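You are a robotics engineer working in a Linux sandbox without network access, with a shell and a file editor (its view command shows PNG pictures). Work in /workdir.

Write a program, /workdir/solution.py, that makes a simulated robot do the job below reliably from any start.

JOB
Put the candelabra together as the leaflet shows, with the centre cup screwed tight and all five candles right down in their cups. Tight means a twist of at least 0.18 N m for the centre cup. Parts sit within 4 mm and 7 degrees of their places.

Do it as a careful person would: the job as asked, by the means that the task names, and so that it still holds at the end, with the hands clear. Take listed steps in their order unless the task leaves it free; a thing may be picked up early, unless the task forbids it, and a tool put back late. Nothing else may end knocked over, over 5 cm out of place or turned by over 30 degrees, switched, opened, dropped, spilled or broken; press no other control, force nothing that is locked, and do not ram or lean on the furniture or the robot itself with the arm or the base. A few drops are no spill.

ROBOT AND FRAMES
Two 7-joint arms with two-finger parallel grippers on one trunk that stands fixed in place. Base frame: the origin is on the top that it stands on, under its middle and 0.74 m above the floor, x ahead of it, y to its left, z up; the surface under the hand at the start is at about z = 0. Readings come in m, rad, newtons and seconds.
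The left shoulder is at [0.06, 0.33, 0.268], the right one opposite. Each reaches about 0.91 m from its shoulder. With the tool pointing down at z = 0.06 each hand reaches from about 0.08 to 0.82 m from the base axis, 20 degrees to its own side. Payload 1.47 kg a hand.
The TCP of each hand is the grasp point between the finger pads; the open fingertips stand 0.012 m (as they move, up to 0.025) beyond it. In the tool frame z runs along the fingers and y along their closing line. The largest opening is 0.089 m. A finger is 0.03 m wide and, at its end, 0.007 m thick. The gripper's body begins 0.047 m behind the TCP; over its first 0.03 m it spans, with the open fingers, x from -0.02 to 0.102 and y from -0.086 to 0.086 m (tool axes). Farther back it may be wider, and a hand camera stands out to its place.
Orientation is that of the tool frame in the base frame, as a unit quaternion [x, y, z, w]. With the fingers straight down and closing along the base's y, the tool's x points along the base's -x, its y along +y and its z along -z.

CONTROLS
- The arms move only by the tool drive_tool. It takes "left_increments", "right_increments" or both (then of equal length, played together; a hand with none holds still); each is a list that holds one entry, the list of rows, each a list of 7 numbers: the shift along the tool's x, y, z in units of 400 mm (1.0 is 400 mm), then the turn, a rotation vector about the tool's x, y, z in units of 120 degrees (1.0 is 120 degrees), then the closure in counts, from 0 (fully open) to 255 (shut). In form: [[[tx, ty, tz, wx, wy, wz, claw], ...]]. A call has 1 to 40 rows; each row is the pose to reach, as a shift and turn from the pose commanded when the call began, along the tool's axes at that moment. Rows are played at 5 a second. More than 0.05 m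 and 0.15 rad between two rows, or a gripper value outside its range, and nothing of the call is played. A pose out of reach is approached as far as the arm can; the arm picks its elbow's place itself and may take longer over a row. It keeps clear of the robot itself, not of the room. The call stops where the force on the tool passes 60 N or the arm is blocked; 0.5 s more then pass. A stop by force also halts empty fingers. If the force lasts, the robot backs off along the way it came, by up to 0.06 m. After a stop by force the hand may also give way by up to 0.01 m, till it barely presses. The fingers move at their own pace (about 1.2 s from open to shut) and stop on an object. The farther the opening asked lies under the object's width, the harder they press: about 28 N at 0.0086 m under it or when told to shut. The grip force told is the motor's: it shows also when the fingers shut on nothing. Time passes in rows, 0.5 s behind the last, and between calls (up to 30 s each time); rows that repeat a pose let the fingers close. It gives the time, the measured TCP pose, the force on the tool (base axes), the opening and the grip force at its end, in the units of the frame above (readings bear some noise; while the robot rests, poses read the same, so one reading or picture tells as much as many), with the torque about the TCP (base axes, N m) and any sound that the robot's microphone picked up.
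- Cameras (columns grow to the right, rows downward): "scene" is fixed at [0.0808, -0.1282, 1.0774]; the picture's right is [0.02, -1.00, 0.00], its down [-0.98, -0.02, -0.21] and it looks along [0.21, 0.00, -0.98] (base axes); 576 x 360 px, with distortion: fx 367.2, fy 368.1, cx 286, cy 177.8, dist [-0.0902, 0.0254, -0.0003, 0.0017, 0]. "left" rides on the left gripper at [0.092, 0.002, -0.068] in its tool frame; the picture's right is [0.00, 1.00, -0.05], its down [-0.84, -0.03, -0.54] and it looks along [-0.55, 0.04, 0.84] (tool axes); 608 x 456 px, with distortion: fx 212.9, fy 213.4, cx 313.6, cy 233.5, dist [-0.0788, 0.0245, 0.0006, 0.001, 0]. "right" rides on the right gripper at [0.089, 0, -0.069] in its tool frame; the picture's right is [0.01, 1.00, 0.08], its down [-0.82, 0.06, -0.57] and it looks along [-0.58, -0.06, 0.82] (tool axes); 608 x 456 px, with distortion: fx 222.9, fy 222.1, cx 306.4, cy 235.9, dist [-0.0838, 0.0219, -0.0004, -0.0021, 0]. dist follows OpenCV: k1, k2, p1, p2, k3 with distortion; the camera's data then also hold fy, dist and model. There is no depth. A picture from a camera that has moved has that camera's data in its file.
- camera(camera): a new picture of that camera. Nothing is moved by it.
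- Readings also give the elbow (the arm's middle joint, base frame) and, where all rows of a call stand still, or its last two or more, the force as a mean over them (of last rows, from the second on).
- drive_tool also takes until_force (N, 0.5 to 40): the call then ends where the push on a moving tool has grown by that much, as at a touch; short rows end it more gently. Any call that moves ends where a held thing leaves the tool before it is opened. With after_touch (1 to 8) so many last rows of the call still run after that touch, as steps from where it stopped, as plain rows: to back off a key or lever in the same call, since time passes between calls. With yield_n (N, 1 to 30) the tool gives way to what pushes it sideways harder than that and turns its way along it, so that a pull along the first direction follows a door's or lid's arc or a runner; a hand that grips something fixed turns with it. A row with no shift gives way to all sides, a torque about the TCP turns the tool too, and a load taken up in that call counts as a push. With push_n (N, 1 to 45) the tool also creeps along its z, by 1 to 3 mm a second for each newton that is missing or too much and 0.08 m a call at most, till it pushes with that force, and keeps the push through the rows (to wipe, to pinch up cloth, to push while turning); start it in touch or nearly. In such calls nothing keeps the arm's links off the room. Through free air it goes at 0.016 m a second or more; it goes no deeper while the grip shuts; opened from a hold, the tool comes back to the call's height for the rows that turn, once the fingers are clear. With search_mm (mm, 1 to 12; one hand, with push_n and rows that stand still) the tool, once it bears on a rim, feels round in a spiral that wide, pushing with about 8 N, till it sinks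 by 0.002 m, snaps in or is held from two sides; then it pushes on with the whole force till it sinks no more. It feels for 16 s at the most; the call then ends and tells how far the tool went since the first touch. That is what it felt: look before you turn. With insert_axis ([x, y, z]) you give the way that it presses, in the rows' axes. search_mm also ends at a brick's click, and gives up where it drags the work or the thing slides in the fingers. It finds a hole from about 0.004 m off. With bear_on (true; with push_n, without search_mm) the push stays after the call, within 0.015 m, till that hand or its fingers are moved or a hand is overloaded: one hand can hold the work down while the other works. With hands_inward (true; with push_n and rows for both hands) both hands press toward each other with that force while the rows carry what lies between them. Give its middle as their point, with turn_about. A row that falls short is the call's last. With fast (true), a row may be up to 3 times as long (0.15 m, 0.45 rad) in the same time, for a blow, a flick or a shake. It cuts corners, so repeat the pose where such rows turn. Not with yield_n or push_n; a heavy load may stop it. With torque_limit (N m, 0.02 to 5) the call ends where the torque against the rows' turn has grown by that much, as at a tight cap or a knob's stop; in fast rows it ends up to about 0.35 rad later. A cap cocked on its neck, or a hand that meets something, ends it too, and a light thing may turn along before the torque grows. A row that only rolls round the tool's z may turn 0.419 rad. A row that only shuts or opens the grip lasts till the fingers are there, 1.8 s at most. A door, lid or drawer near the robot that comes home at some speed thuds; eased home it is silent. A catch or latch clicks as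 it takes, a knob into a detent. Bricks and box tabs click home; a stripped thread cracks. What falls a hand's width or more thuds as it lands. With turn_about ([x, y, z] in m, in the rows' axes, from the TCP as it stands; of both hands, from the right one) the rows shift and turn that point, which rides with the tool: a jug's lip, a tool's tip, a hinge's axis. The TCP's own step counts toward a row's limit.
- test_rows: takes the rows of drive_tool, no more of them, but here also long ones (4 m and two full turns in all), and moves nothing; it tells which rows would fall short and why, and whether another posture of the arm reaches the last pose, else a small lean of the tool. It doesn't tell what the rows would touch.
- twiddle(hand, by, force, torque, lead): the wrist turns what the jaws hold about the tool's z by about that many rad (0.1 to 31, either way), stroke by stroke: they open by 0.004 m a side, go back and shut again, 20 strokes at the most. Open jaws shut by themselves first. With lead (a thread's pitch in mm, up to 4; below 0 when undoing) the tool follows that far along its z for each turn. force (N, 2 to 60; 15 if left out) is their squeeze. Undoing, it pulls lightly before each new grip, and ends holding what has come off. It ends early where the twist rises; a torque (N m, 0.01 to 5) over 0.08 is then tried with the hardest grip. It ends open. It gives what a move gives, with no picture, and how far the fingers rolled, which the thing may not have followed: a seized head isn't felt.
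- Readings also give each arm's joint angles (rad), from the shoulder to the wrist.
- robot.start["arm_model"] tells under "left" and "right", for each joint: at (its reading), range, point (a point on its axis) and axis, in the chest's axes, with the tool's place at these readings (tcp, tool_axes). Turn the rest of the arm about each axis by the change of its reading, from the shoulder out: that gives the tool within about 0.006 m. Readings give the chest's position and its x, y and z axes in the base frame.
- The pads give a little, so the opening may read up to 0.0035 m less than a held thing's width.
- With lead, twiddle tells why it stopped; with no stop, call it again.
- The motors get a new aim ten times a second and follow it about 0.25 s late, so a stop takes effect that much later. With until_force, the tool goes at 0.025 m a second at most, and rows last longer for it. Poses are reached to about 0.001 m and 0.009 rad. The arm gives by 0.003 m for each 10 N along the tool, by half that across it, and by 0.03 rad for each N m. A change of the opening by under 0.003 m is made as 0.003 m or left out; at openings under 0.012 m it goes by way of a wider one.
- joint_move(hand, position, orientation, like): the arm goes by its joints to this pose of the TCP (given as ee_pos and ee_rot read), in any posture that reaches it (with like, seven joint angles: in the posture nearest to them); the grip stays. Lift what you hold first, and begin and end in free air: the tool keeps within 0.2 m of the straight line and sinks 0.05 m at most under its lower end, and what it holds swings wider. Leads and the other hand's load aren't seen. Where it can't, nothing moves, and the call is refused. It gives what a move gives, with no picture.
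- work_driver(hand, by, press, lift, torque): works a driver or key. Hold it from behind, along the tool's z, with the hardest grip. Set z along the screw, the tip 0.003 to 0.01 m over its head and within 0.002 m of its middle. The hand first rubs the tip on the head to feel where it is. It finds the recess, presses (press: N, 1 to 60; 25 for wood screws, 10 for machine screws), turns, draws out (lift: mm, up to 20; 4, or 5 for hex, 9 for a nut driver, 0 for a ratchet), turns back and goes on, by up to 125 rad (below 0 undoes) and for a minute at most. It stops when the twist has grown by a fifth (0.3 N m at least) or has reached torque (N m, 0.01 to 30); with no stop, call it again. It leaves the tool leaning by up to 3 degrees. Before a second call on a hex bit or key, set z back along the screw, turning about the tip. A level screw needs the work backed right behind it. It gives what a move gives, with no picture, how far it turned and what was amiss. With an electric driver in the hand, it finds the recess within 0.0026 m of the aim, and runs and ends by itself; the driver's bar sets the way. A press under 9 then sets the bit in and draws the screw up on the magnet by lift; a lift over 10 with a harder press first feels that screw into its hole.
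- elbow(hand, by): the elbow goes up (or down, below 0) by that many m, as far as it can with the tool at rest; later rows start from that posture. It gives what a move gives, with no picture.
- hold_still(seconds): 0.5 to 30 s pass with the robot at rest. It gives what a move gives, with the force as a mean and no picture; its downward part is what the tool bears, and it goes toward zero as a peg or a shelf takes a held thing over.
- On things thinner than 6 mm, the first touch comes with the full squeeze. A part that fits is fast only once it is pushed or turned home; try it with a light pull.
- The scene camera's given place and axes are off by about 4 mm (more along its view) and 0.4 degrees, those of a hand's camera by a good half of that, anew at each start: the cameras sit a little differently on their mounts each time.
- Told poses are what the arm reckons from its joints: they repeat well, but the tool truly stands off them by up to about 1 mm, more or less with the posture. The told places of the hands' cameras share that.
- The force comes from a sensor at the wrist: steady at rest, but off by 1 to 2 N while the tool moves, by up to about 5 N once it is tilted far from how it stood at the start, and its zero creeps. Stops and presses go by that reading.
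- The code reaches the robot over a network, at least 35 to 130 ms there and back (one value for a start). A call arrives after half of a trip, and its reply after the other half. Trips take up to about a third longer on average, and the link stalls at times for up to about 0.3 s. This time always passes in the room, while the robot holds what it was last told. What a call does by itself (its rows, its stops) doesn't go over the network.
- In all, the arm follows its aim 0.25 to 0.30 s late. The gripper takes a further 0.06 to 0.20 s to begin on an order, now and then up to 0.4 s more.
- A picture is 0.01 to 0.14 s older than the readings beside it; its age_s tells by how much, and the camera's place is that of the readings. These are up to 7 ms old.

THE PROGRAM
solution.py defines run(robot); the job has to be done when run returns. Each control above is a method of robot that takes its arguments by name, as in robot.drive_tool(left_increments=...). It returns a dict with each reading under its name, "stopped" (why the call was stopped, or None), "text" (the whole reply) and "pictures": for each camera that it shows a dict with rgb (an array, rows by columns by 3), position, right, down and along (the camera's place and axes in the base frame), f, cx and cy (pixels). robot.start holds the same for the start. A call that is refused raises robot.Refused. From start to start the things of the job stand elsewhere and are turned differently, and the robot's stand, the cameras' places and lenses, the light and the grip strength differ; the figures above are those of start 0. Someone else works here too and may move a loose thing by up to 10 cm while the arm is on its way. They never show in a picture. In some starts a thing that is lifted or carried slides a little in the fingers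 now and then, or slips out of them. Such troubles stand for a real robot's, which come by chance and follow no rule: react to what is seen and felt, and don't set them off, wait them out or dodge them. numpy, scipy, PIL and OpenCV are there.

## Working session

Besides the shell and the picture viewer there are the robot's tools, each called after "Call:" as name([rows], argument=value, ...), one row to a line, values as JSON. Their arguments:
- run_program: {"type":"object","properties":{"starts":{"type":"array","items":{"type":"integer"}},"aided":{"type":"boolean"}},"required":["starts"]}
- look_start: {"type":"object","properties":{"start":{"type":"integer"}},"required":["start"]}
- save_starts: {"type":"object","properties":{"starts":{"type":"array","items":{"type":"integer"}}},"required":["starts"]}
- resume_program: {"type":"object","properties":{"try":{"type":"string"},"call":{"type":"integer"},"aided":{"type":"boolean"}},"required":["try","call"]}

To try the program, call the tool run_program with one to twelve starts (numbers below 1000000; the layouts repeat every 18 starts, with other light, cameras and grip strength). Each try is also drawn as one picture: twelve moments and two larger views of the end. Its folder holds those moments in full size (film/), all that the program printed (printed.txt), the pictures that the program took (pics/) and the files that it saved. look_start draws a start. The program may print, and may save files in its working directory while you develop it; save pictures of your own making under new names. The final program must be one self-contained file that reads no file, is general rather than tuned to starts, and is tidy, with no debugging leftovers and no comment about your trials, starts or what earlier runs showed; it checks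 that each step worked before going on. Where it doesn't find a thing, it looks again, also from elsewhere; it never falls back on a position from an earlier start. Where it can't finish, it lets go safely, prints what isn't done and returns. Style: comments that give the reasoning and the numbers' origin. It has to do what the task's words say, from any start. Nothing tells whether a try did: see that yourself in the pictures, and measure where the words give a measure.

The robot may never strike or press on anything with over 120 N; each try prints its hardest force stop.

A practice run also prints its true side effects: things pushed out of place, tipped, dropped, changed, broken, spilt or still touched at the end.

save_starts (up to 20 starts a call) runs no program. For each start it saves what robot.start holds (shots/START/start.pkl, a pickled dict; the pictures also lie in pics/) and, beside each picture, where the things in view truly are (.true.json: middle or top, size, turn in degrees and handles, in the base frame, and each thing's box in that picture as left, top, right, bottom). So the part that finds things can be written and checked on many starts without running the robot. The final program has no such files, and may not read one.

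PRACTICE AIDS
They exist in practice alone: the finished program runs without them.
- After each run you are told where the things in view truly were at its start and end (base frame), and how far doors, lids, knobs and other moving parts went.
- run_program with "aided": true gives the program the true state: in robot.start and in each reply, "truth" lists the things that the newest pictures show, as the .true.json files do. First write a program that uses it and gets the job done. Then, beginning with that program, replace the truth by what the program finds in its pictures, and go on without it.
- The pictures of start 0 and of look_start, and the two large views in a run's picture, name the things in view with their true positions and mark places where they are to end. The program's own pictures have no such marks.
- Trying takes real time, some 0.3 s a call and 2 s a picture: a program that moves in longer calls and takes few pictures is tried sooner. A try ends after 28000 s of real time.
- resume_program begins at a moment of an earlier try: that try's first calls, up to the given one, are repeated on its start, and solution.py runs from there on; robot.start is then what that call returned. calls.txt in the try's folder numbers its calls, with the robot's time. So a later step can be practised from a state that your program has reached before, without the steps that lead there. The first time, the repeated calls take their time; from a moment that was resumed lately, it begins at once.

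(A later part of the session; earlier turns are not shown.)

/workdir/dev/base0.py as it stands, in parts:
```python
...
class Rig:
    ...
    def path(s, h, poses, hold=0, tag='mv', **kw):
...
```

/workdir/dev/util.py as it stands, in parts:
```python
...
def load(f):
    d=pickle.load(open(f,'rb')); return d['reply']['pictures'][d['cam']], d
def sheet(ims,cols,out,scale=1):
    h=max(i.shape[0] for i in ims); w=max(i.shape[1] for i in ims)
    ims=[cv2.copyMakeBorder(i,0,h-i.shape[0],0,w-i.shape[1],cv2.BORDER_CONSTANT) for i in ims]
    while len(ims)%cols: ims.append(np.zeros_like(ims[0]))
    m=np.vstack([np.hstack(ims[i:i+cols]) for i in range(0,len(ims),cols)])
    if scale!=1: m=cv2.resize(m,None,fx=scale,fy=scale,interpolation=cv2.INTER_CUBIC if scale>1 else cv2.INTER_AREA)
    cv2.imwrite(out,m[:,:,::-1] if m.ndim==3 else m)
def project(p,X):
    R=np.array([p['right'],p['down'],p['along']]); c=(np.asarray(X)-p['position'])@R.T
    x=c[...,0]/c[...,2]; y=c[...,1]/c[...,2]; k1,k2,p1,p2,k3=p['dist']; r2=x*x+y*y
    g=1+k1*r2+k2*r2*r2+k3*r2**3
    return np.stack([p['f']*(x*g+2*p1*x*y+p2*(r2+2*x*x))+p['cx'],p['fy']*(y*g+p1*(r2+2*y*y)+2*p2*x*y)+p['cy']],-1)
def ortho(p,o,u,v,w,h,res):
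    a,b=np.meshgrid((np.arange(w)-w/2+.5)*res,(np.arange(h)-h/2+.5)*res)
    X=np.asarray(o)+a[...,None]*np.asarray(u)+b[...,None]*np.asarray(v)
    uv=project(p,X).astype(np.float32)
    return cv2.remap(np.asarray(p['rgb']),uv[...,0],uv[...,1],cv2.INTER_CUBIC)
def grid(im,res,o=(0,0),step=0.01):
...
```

```bash
cd /workdir; sed -E 's/ F \[[^]]*\] M \[[^]]*\] op [0-9.]+ [0-9.]+//' runs/004_start5/printed.txt | head -74 | cut -c1-200 | awk 'NR<12 || NR%3==0'; python3 -c "
import sys; sys.path.insert(0,'dev')
from util import *
fs=sorted(glob.glob('runs/004_start5/snap*pkl'))
ims=[load(f)[0]['rgb'][::-1,::-1] for f in fs]
sheet(ims[10:19],3,'view/a.png')
sheet(ims[19:28],3,'view/b.png')
"
```

```text
go r [ 0.3015 -0.4494  0.2998] err [ 1.5  0.6 -0.2] [ 0.2 -0.1 -0. ] q [-0.03 -0.78 -0.3   2.45 -0.21  1.45 -1.79] t 3.8  
like [ 0.1  -0.65  0.    2.4  -0.    1.39 -1.47]
jm l [0.3501 0.3002 0.2997] err [ 0.1  0.2 -0.3] [0.1 0.1 0.2] q [ 0.13 -0.65 -0.02  2.4  -0.01  1.39 -1.45] t 6.0  
mv l [0.3501 0.3001 0.2996] err [ 0.  -0.1 -0.1] [-0.   0.  -0.1] q [ 0.13 -0.65 -0.02  2.4  -0.02  1.39 -1.45] t 8.8  
mv l [0.35   0.2998 0.2205] err [-0.1 -0.3  0.5] [-0.   0.2  0. ] q [ 0.14 -0.62 -0.03  2.61 -0.02  1.15 -1.44] t 9.8  
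go l [0.5078 0.2744 0.2202] err [ 0.3 -0.9  0.2] [ 0.1 -0.1 -0.3] q [ 0.32 -0.05 -0.19  2.12 -0.01  1.07 -2.49] t 11.9  
go l [0.5073 0.2762 0.0744] err [-0.2  0.9  0.4] [-0.3 -0.1  0.3] q [ 0.29  0.18 -0.18  2.31  0.06  0.65 -2.54] t 13.7  
mv l [0.5067 0.275  0.2207] err [-0.6 -1.2  0.7] [-0.1 -0.1  0. ] q [ 0.29 -0.06 -0.17  2.13 -0.    1.07 -2.49] t 15.2  
go l [0.4744 0.295  0.2189] err [ 0.4  0.3 -1.1] [ 0.2 -0.   0.2] q [ 0.22 -0.17 -0.12  2.25 -0.03  1.06 -1.46] t 17.3  
go l [0.4738 0.2951 0.0742] err [-0.2  0.4  0.2] [ 0.2 -0.  -0.1] q [ 0.21  0.09 -0.12  2.44  0.01  0.62 -1.5 ] t 19.1  
mv l [0.4742 0.2952 0.2205] err [0.4 0.1 0.5] [ 0.1 -0.1  0.1] q [ 0.21 -0.17 -0.12  2.25 -0.03  1.06 -1.47] t 20.5  
go l [0.4407 0.2756 0.2197] err [ 0.2  0.3 -0.3] [-0.1  0.   0.1] q [ 0.12 -0.27  0.02  2.35  0.01  1.06 -0.39] t 22.7  
go l [0.4406 0.2364 0.2201] err [ 0.1 -0.3  0.1] [-0.1 -0.   0.1] q [ 0.04 -0.25  0.19  2.33  0.06  1.06  0.72] t 28.1  
go l [0.4746 0.2174 0.2195] err [ 0.6  0.1 -0.5] [0.2 0.2 0.2] q [-0.05 -0.12  0.3   2.2   0.04  1.07  1.81] t 33.4  
go l [0.5077 0.2368 0.2203] err [0.2 0.1 0.3] [-0.1 -0.1 -0. ] q [-0.1  -0.04  0.3   2.1   0.02  1.07  2.81] t 38.8  
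go l [0.5352 0.2206 0.2188] err [ 0.2 -0.2 -1.2] [ 0.2 -0.1 -0.1] q [ 0.08  0.53  0.3   1.35 -0.23  1.8   3.  ] t 43.7  
go l [0.4747 0.2525 0.2199] err [ 0.7  0.3 -0.1] [-0.1 -0.   0.3] q [-0.23 -0.15  0.2   2.27  0.53  1.1   1.27] t 50.7  
go l [0.4744 0.2683 0.2201] err [ 0.4 -0.3  0.1] [-0.2 -0.2 -0.1] q [-0.28 -0.18  0.4   2.24  0.08  1.06  1.65] t 55.3  
go l [0.4741 0.202  0.2198] err [ 0.1 -1.6 -0.2] [0.4 0.2 0. ] q [-0.21 -0.12  0.5   2.18  0.06  1.07  1.83] t 58.3  
go l [0.475  0.2891 0.22  ] err [1.  0.3 0. ] [-0.4 -0.4  0. ] q [-0.29 -0.14  0.17  2.25  0.52  1.14  1.19] t 63.2  
go l [0.3853 0.2328 0.2189] err [ 0.3  0.2 -1.1] [-0.3  0.   0.1] q [-0.26 -0.48  0.26  2.55  0.62  1.16  1.25] t 68.0  
go l [0.3858 0.1801 0.2206] err [ 0.8 -0.5  0.6] [0.2 0.2 0.1] q [-0.5  -0.27  1.11  2.22 -0.2   1.35  2.2 ] t 73.7  
go l [0.6891 0.2303 0.2191] err [ 0.3  0.7 -0.9] [-0.2  0.2 -0. ] q [-0.67  0.51  0.89  1.74 -0.16  0.73  2.53] t 80.3  
go l [0.6487 0.1916 0.2194] err [-0.5  0.3 -0.6] [-0.1 -0.2  0. ] q [-0.72  0.38  0.98  1.92 -0.09  0.64  2.56] t 85.0  
go l [0.6064 0.1496 0.2199] err [ 0.3 -0.1 -0.1] [ 0.   0.1 -0.2] q [-0.76  0.26  1.07  2.05 -0.    0.59  2.6 ] t 89.9  
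go l [0.6187 0.1757 0.2201] err [1.7 1.3 0.1] [-0.   0.1  0. ] q [-0.48  0.58  0.99  1.55 -0.5   1.29  1.35] t 97.0  
go l [0.5343 0.0948 0.2197] err [ 0.   0.3 -0.3] [-0.   0.1 -0.1] q [-0.5   0.41  1.12  1.79 -0.39  1.19  1.5 ] t 101.8  
go l [ 0.3242 -0.0189  0.2185] err [-0.8 -0.9 -1.5] [ 0.4 -0.2  0.3] q [-0.44 -0.35  1.26  2.16  0.36  1.12  2.22] t 107.2  
go l [ 0.3255 -0.0181  0.2205] err [ 0.5 -0.1  0.5] [0.2 0.2 0.2] q [-0.42 -0.32  1.24  2.15  0.34  1.12  2.23] t 110.8  
go l [0.325  0.1596 0.2203] err [-0.  -0.2  0.3] [-0.  -0.2 -0. ] q [-0.08 -0.63  0.09  2.8   1.01  1.23  1.06] t 115.1  
go l [0.3256 0.0878 0.2199] err [ 0.6 -0.7 -0.1] [0.2 0.3 0. ] q [ 0.03 -0.52  0.18  2.8   1.34  1.16  0.97] t 118.9  
go l [0.3004 0.4502 0.3006] err [0.4 0.2 0.6] [-0.2 -0.1 -0.2] q [-0.43 -0.74 -0.03  2.45 -0.01  1.42  1.12] t 123.8  
```

View /workdir/view/a.png

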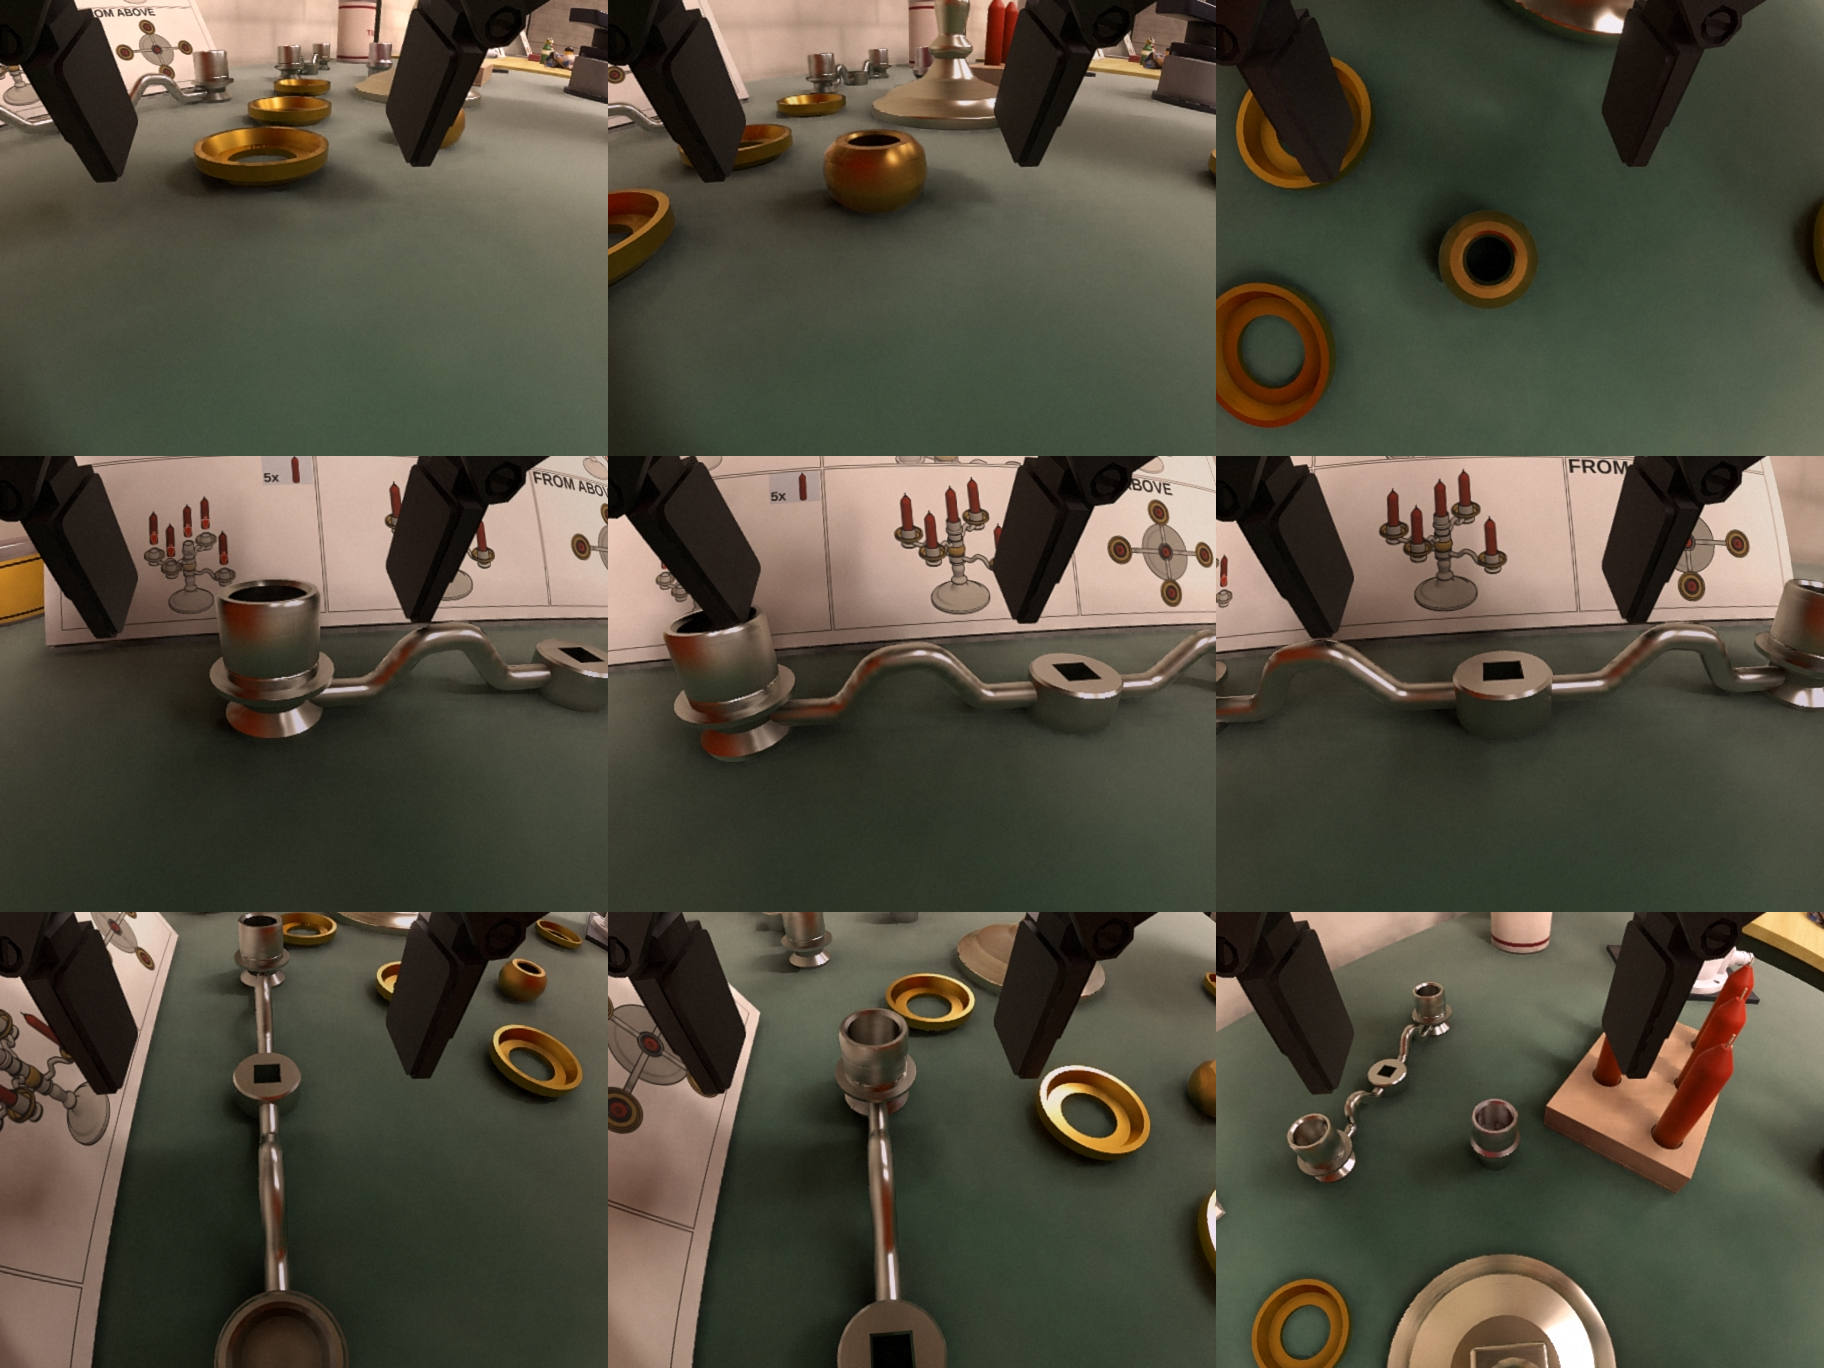

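View /workdir/view/b.png

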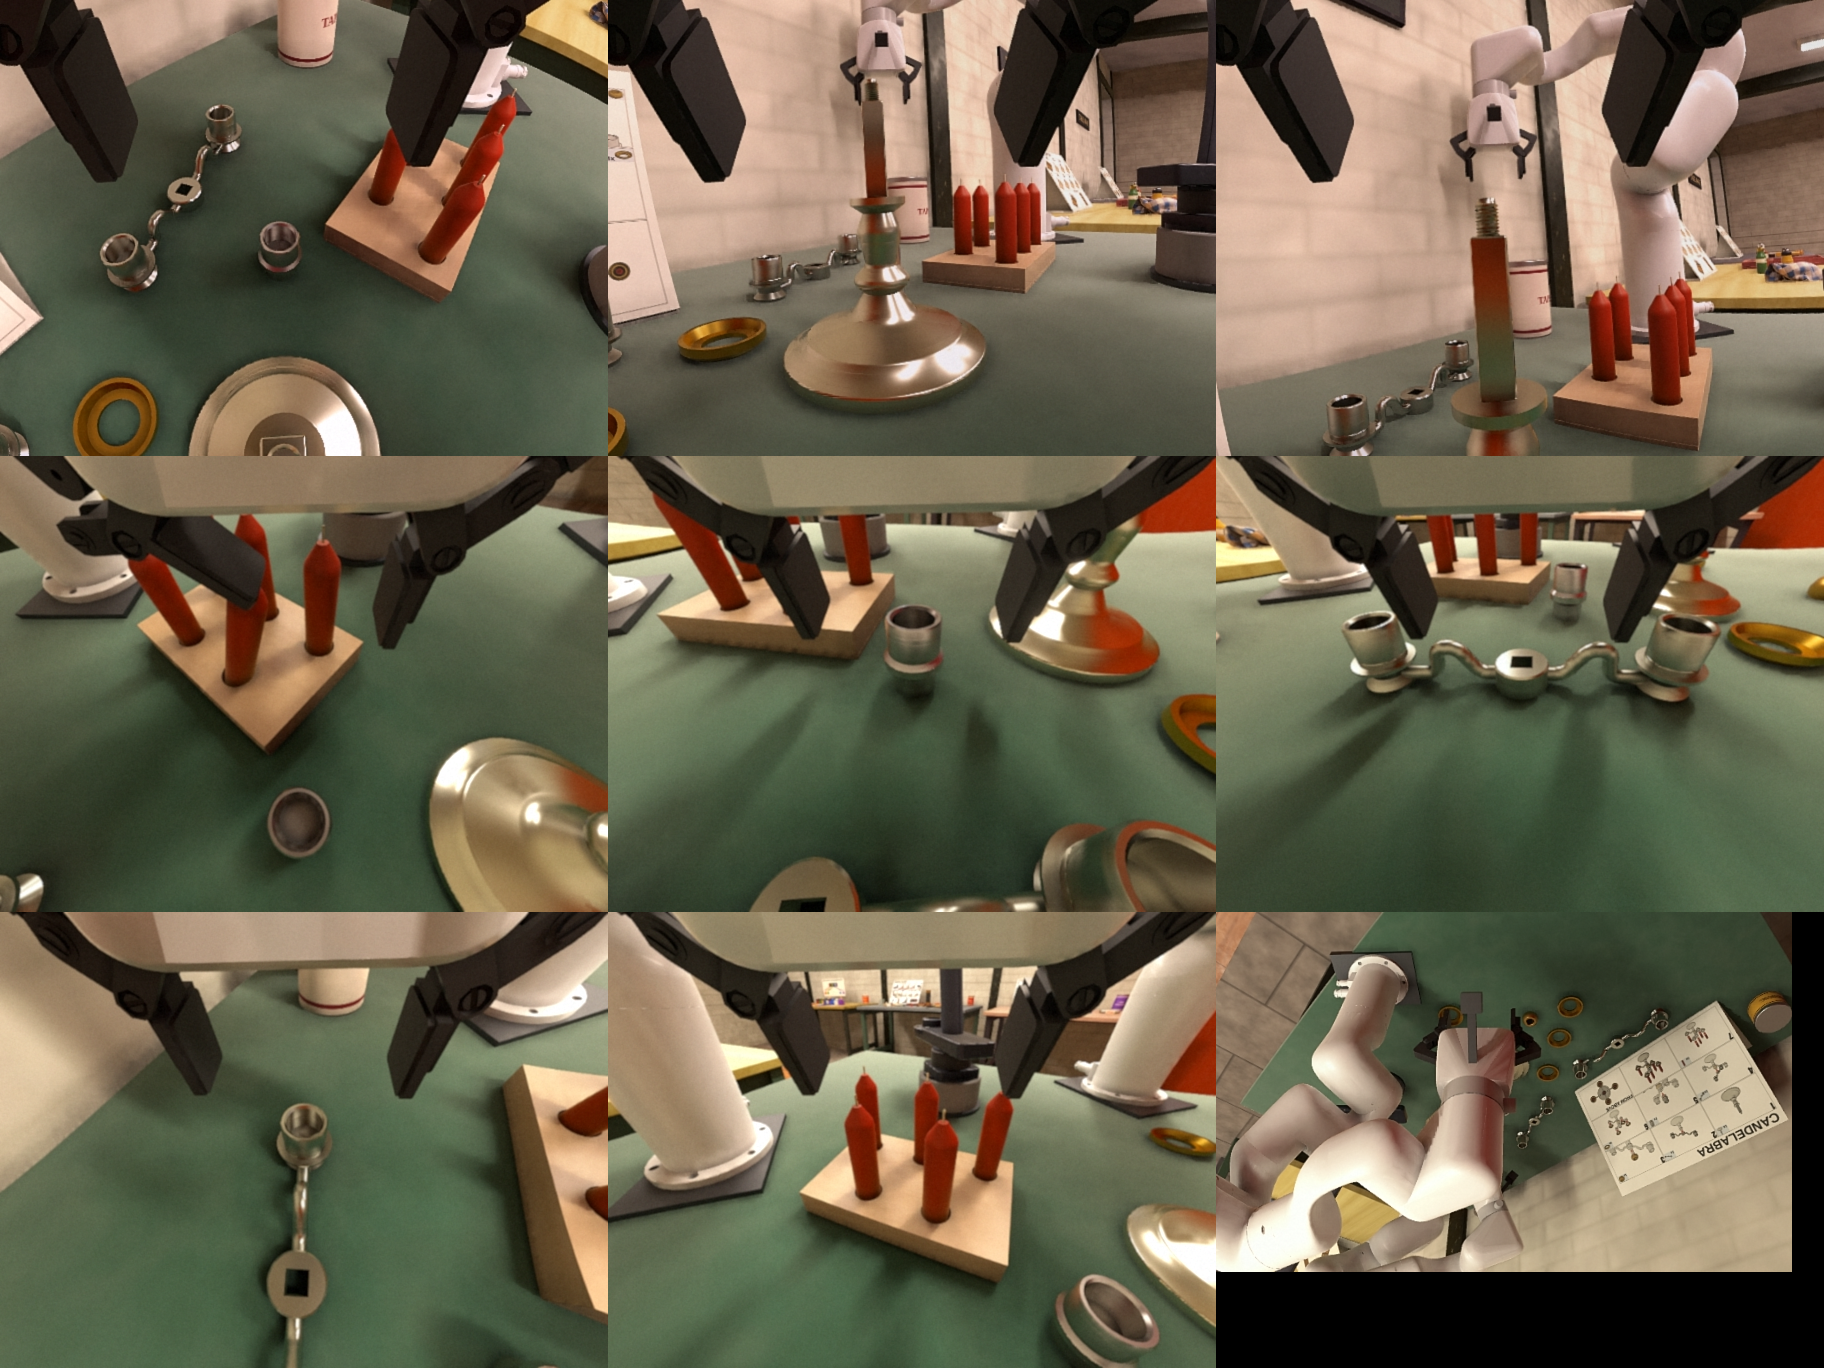

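```bash
cd /workdir; cat > dev/cal1.py <<'EOF'
import sys; sys.path.insert(0,'dev')
from util import *
from scipy.spatial.transform import Rotation as Rot
np.set_printoptions(suppress=True,precision=4,linewidth=200)
fs=sorted(glob.glob('runs/004_start5/snap*pkl'))
for f in fs[:22:3]:
    p,d=load(f); h=d['cam']; R=Rot.from_quat(d['state'][h+'_ee_rot']).as_matrix(); t=np.array(d['state'][h+'_ee_pos'])
    print(R.T@(p['position']-t), R.T@p['along'], R.T@p['right'], p['age_s'])
print({k:v for k,v in load(fs[-1])[0].items() if k!='rgb'})
print(open('runs/004_start5/pics/000_scene.json').read())
sheet([ortho(load(f)[0],[0.474,0.256,0.005],[0,-1,0],[-1,0,0],400,400,0.00018) for f in fs[:10]],4,'view/a.png')
EOF
python3 dev/cal1.py
```

```text
[ 0.0876  0.0009 -0.0648] [-0.5608 -0.0706  0.8249] [-0.0866  0.9959  0.0263] 0.029
[ 0.0875  0.0008 -0.0651] [-0.562  -0.0701  0.8242] [-0.0863  0.9959  0.0259] 0.053
[ 0.0875  0.0005 -0.0653] [-0.5613 -0.0707  0.8246] [-0.0857  0.996   0.0271] 0.043
[ 0.0877  0.0011 -0.065 ] [-0.5618 -0.0718  0.8242] [-0.087   0.9959  0.0274] 0.053
[ 0.0878  0.0008 -0.065 ] [-0.5604 -0.0702  0.8253] [-0.0861  0.9959  0.0263] 0.026
[ 0.0878  0.0008 -0.0649] [-0.5621 -0.0689  0.8242] [-0.0858  0.996   0.0249] 0.033
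[ 0.0876  0.0009 -0.065 ] [-0.5609 -0.0703  0.8249] [-0.0847  0.996   0.0274] 0.05
[ 0.0873  0.0008 -0.0648] [-0.5609 -0.0681  0.825 ] [-0.0867  0.9959  0.0231] 0.05
{'position': array([0.3561, 0.8563, 0.8226]), 'right': array([-1.    , -0.0014,  0.    ]), 'down': array([-0.0009,  0.6774, -0.7356]), 'along': array([ 0.001 , -0.7356, -0.6774]), 'f': 447.3, 'cx': 277.5, 'cy': 174.0, 'fy': 446.5, 'dist': array([-0.1058,  0.0289, -0.0004, -0.0002,  0.    ]), 'model': 'radial', 'age_s': 0.029}
{"position": [0.3561, 0.8563, 0.8226], "right": [-1.0, -0.0014, 0.0], "down": [-0.0009, 0.6774, -0.7356], "along": [0.001, -0.7356, -0.6774], "f": 447.3, "cx": 277.5, "cy": 174.0, "fy": 446.5, "dist": [-0.1058, 0.0289, -0.0004, -0.0002, 0], "model": "radial", "age_s": 0.032}
```

View /workdir/view/a.png

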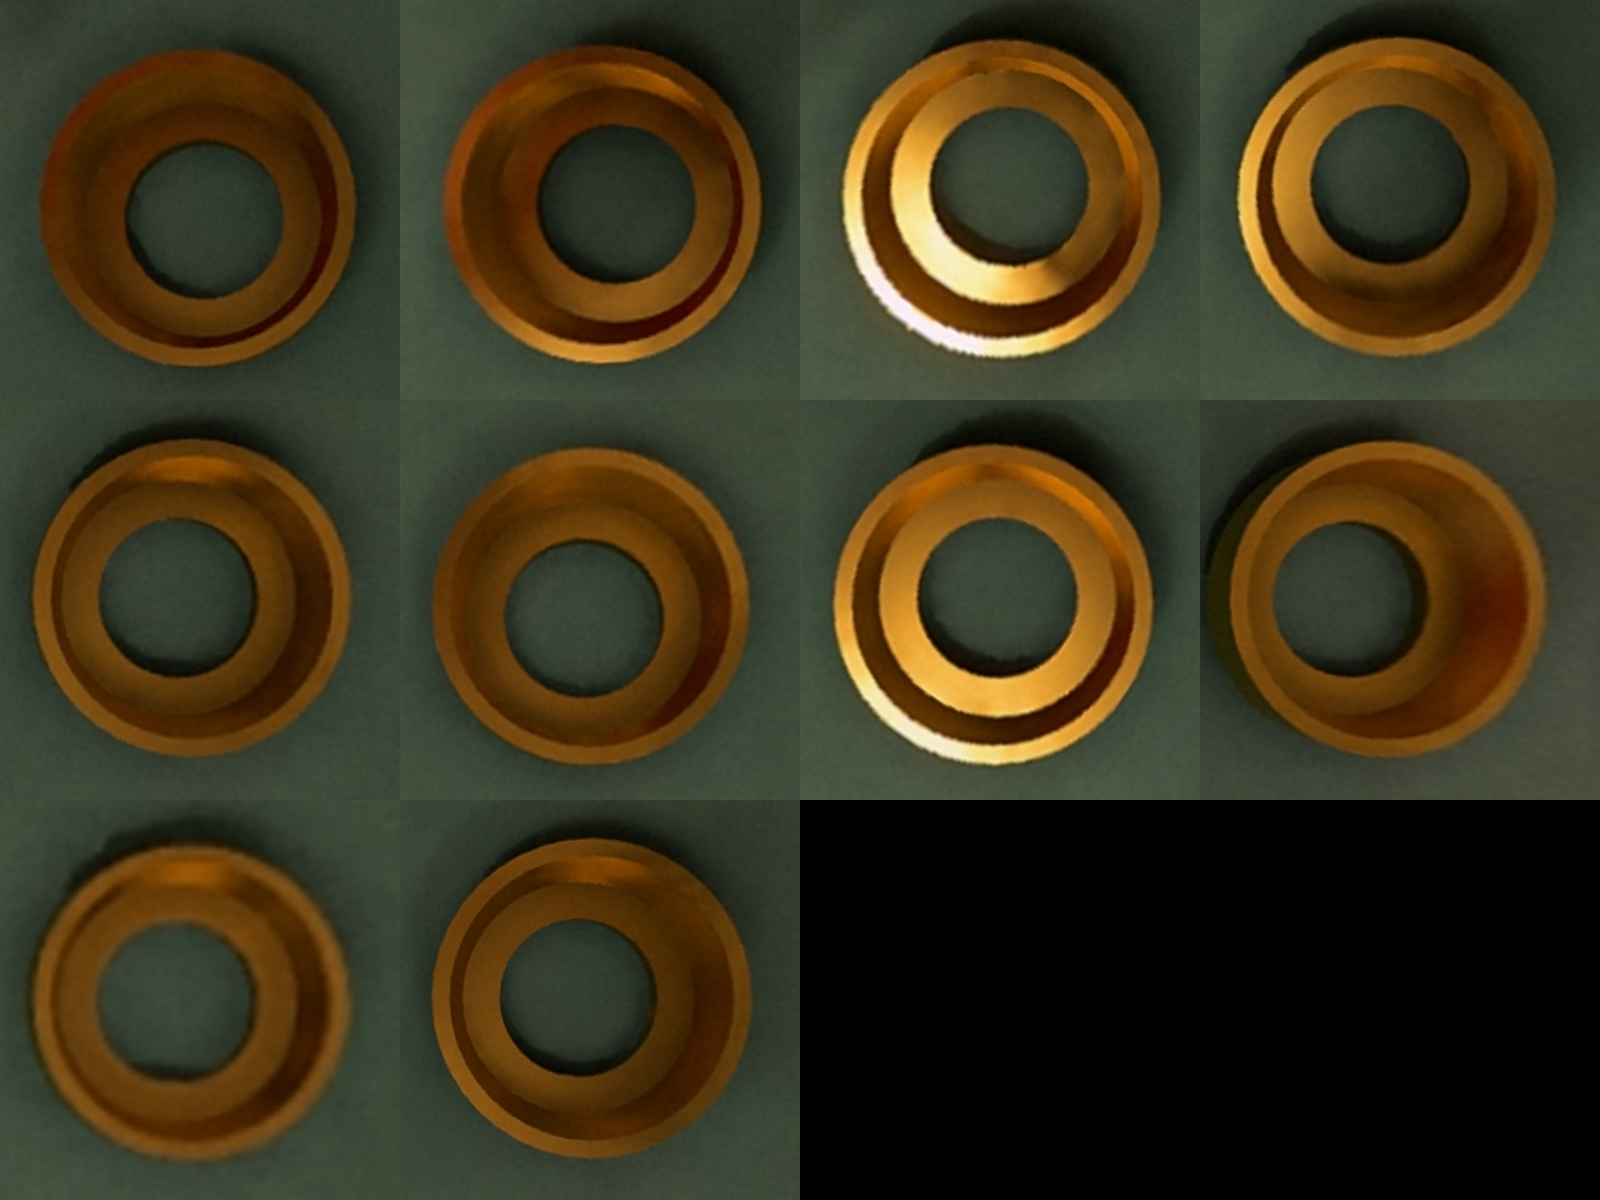

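```bash
cd /workdir; cat > dev/cal2.py <<'EOF'
import sys; sys.path.insert(0,'dev')
from util import *
from scipy.spatial.transform import Rotation as Rot
from scipy.optimize import least_squares
np.set_printoptions(suppress=True,precision=4,linewidth=200)
def fix(p,d):
    R=np.array([p['right'],p['down'],p['along']]); q=dict(p)
    q['position']=p['position']+R.T@d[:3]; R2=Rot.from_rotvec(d[3:6]).as_matrix().T@R
    q['right'],q['down'],q['along']=R2; return q
def edges(p,uv,n,w):
    s=np.arange(-w-1,w+1.01,0.5)
    im=cv2.GaussianBlur(p['rgb'].astype(np.float32),(0,0),0.7)
    P=(uv[:,None]+s[None,:,None]*n[:,None]).astype(np.float32)
    v=cv2.remap(im,P[...,0],P[...,1],cv2.INTER_CUBIC)
    g=np.linalg.norm(v[:,2:]-v[:,:-2],axis=2); s=s[1:-1]
    k=np.argmax(g[:,1:-1],1)+1; i=np.arange(len(k))
    a,b,c=g[i,k-1],g[i,k],g[i,k+1]
    ok=(b>=a)&(b>=c)&(b>8)
    return uv+n*(s[k]+0.25*(a-c)/(a-2*b+c-1e-9))[:,None],ok
if __name__=='__main__':
    fs=sorted(glob.glob('runs/004_start5/snap*pkl'))
    ps=[load(f)[0] for f in fs[:11]]
    a=np.linspace(0,2*np.pi,72,endpoint=False); C=np.c_[np.cos(a),np.sin(a),0*a]
    x=np.r_[np.zeros(6),0.474,0.256, 0.028,0.0045,0.025,0.005,0.022,-0.002,0.0148,-0.004]
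    def pts(x,p): return project(fix(p,x),np.vstack([C*x[8+2*k]+[x[6],x[7],x[9+2*k]] for k in range(4)]))
    for w in (4,3,2,2,1.5,1.5):
        obs=[]
        for p in ps:
            uv=pts(x,p); u=uv.reshape(4,72,2); t=(np.roll(u,-1,1)-np.roll(u,1,1)).reshape(-1,2); n=t[:,::-1]*[1,-1]; n/=np.linalg.norm(n,axis=1)[:,None]
            e,ok=edges(p,uv,n,w)
            if w>2: ok[72:216]=False
            obs.append((e,n,ok))
        f=lambda x:np.r_[np.concatenate([(((pts(x,p)-e)*n).sum(1))[ok] for p,(e,n,ok) in zip(ps,obs)]),x[:3]/0.002*3,x[3:6]/0.004*3]
        x=least_squares(f,x,loss='cauchy',f_scale=0.5,x_scale=0.001).x
        print(x*1000,np.median(np.abs(f(x))))
    for p,(e,n,ok) in zip(ps,obs):
        print(np.linalg.lstsq(n[ok],(((pts(x,p)-e)*n).sum(1))[ok],rcond=None)[0].round(2))
    np.save('dev/fix5.npy',x[:6])
    P=[fix(load(f)[0],x) for f in fs]
    r=0.0001
    u=np.array([np.cos(np.radians(44)),np.sin(np.radians(44)),0]); z0=-0.006
    c=np.array([0.599,0.157,z0+0.02])
    ims=[grid(ortho(P[10],[x[6],x[7],z0+0.01],[-1,0,0],[0,0,-1],900,500,r),r,(0,0.01),0.005),
      grid(ortho(P[11],[0.385,0.225,z0+0.01],[-1,0,0],[0,0,-1],900,500,r),r,(0,0.01),0.005),
      grid(ortho(P[13],c+u*0.1,-u,[0,0,-1],900,700,r),r,(-0.1,0.02),0.005),
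      grid(ortho(P[15],c-0.0057*u+u*0.02,-u,[0,0,-1],900,700,r),r,(-0.02,0.02),0.005)]
    sheet(ims,2,'view/a.png')
    r=0.00014
    sheet([grid(ortho(P[20],[0.325,0.072,z0+0.07],[-1,0,0],[0,0,-1],1000,1400,r),r,(0,0.07),0.005),grid(ortho(P[21],[0.325,0.072,z0+0.125],[-1,0,0],[0,0,-1],700,1400,r/2),r/2,(0,0.125),0.005)],2,'view/b.png')
EOF
python3 dev/cal2.py
```

```text
[ -0.8323  -0.3488   3.8574  -0.5058   4.2097   0.5545 473.6708 256.4937  27.9262   4.3333   1.5994   6.869   22.      -2.      14.8289  -2.7477] 0.19476753310464645
[    -0.8721     -0.3105      3.9078     -0.3386      4.2771      1.1938    473.6625    256.5077     27.9542      4.3479   -654.634  -12214.6949     22.         -2.         14.8343     -2.661 ] 0.16861473700955384
[   -0.8691    -0.2788     3.8482    -0.3        4.2752     1.1596   473.6676   256.5146    27.9624     4.3881  -482.4784 -9016.361     21.7815    -2.4726    14.8386    -2.6286] 0.1742832776837085
[    -0.8798     -0.2954      3.8489     -0.4218      4.3247      1.2279    473.6661    256.515      27.9618      4.3909   -570.4723 -10626.2176     21.7777     -2.4708     14.8384     -2.6254] 0.17335661371931804
[    -0.8676     -0.2896      3.8514     -0.3802      4.2721      1.1105    473.6676    256.5134     27.9603      4.3936   -548.9965 -10192.3166     21.7756     -2.471      14.8381     -2.6287] 0.17026143317426246
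[    -0.8622     -0.2888      3.8483     -0.3856      4.2337      1.1118    473.6686    256.5135     27.9604      4.3917   -571.7996 -10632.182      21.7747     -2.4649     14.8385     -2.6262] 0.1656440185230991
[ 0.01 -0.05]
[ 0.12 -0.03]
[ 0.04 -0.  ]
[ 0.08 -0.37]
[-0.54 -0.04]
[-0.21  0.65]
[0.36 0.11]
[0.1  0.15]
[-0.05  0.02]
[-0.15 -0.08]
[0.04 0.02]
```

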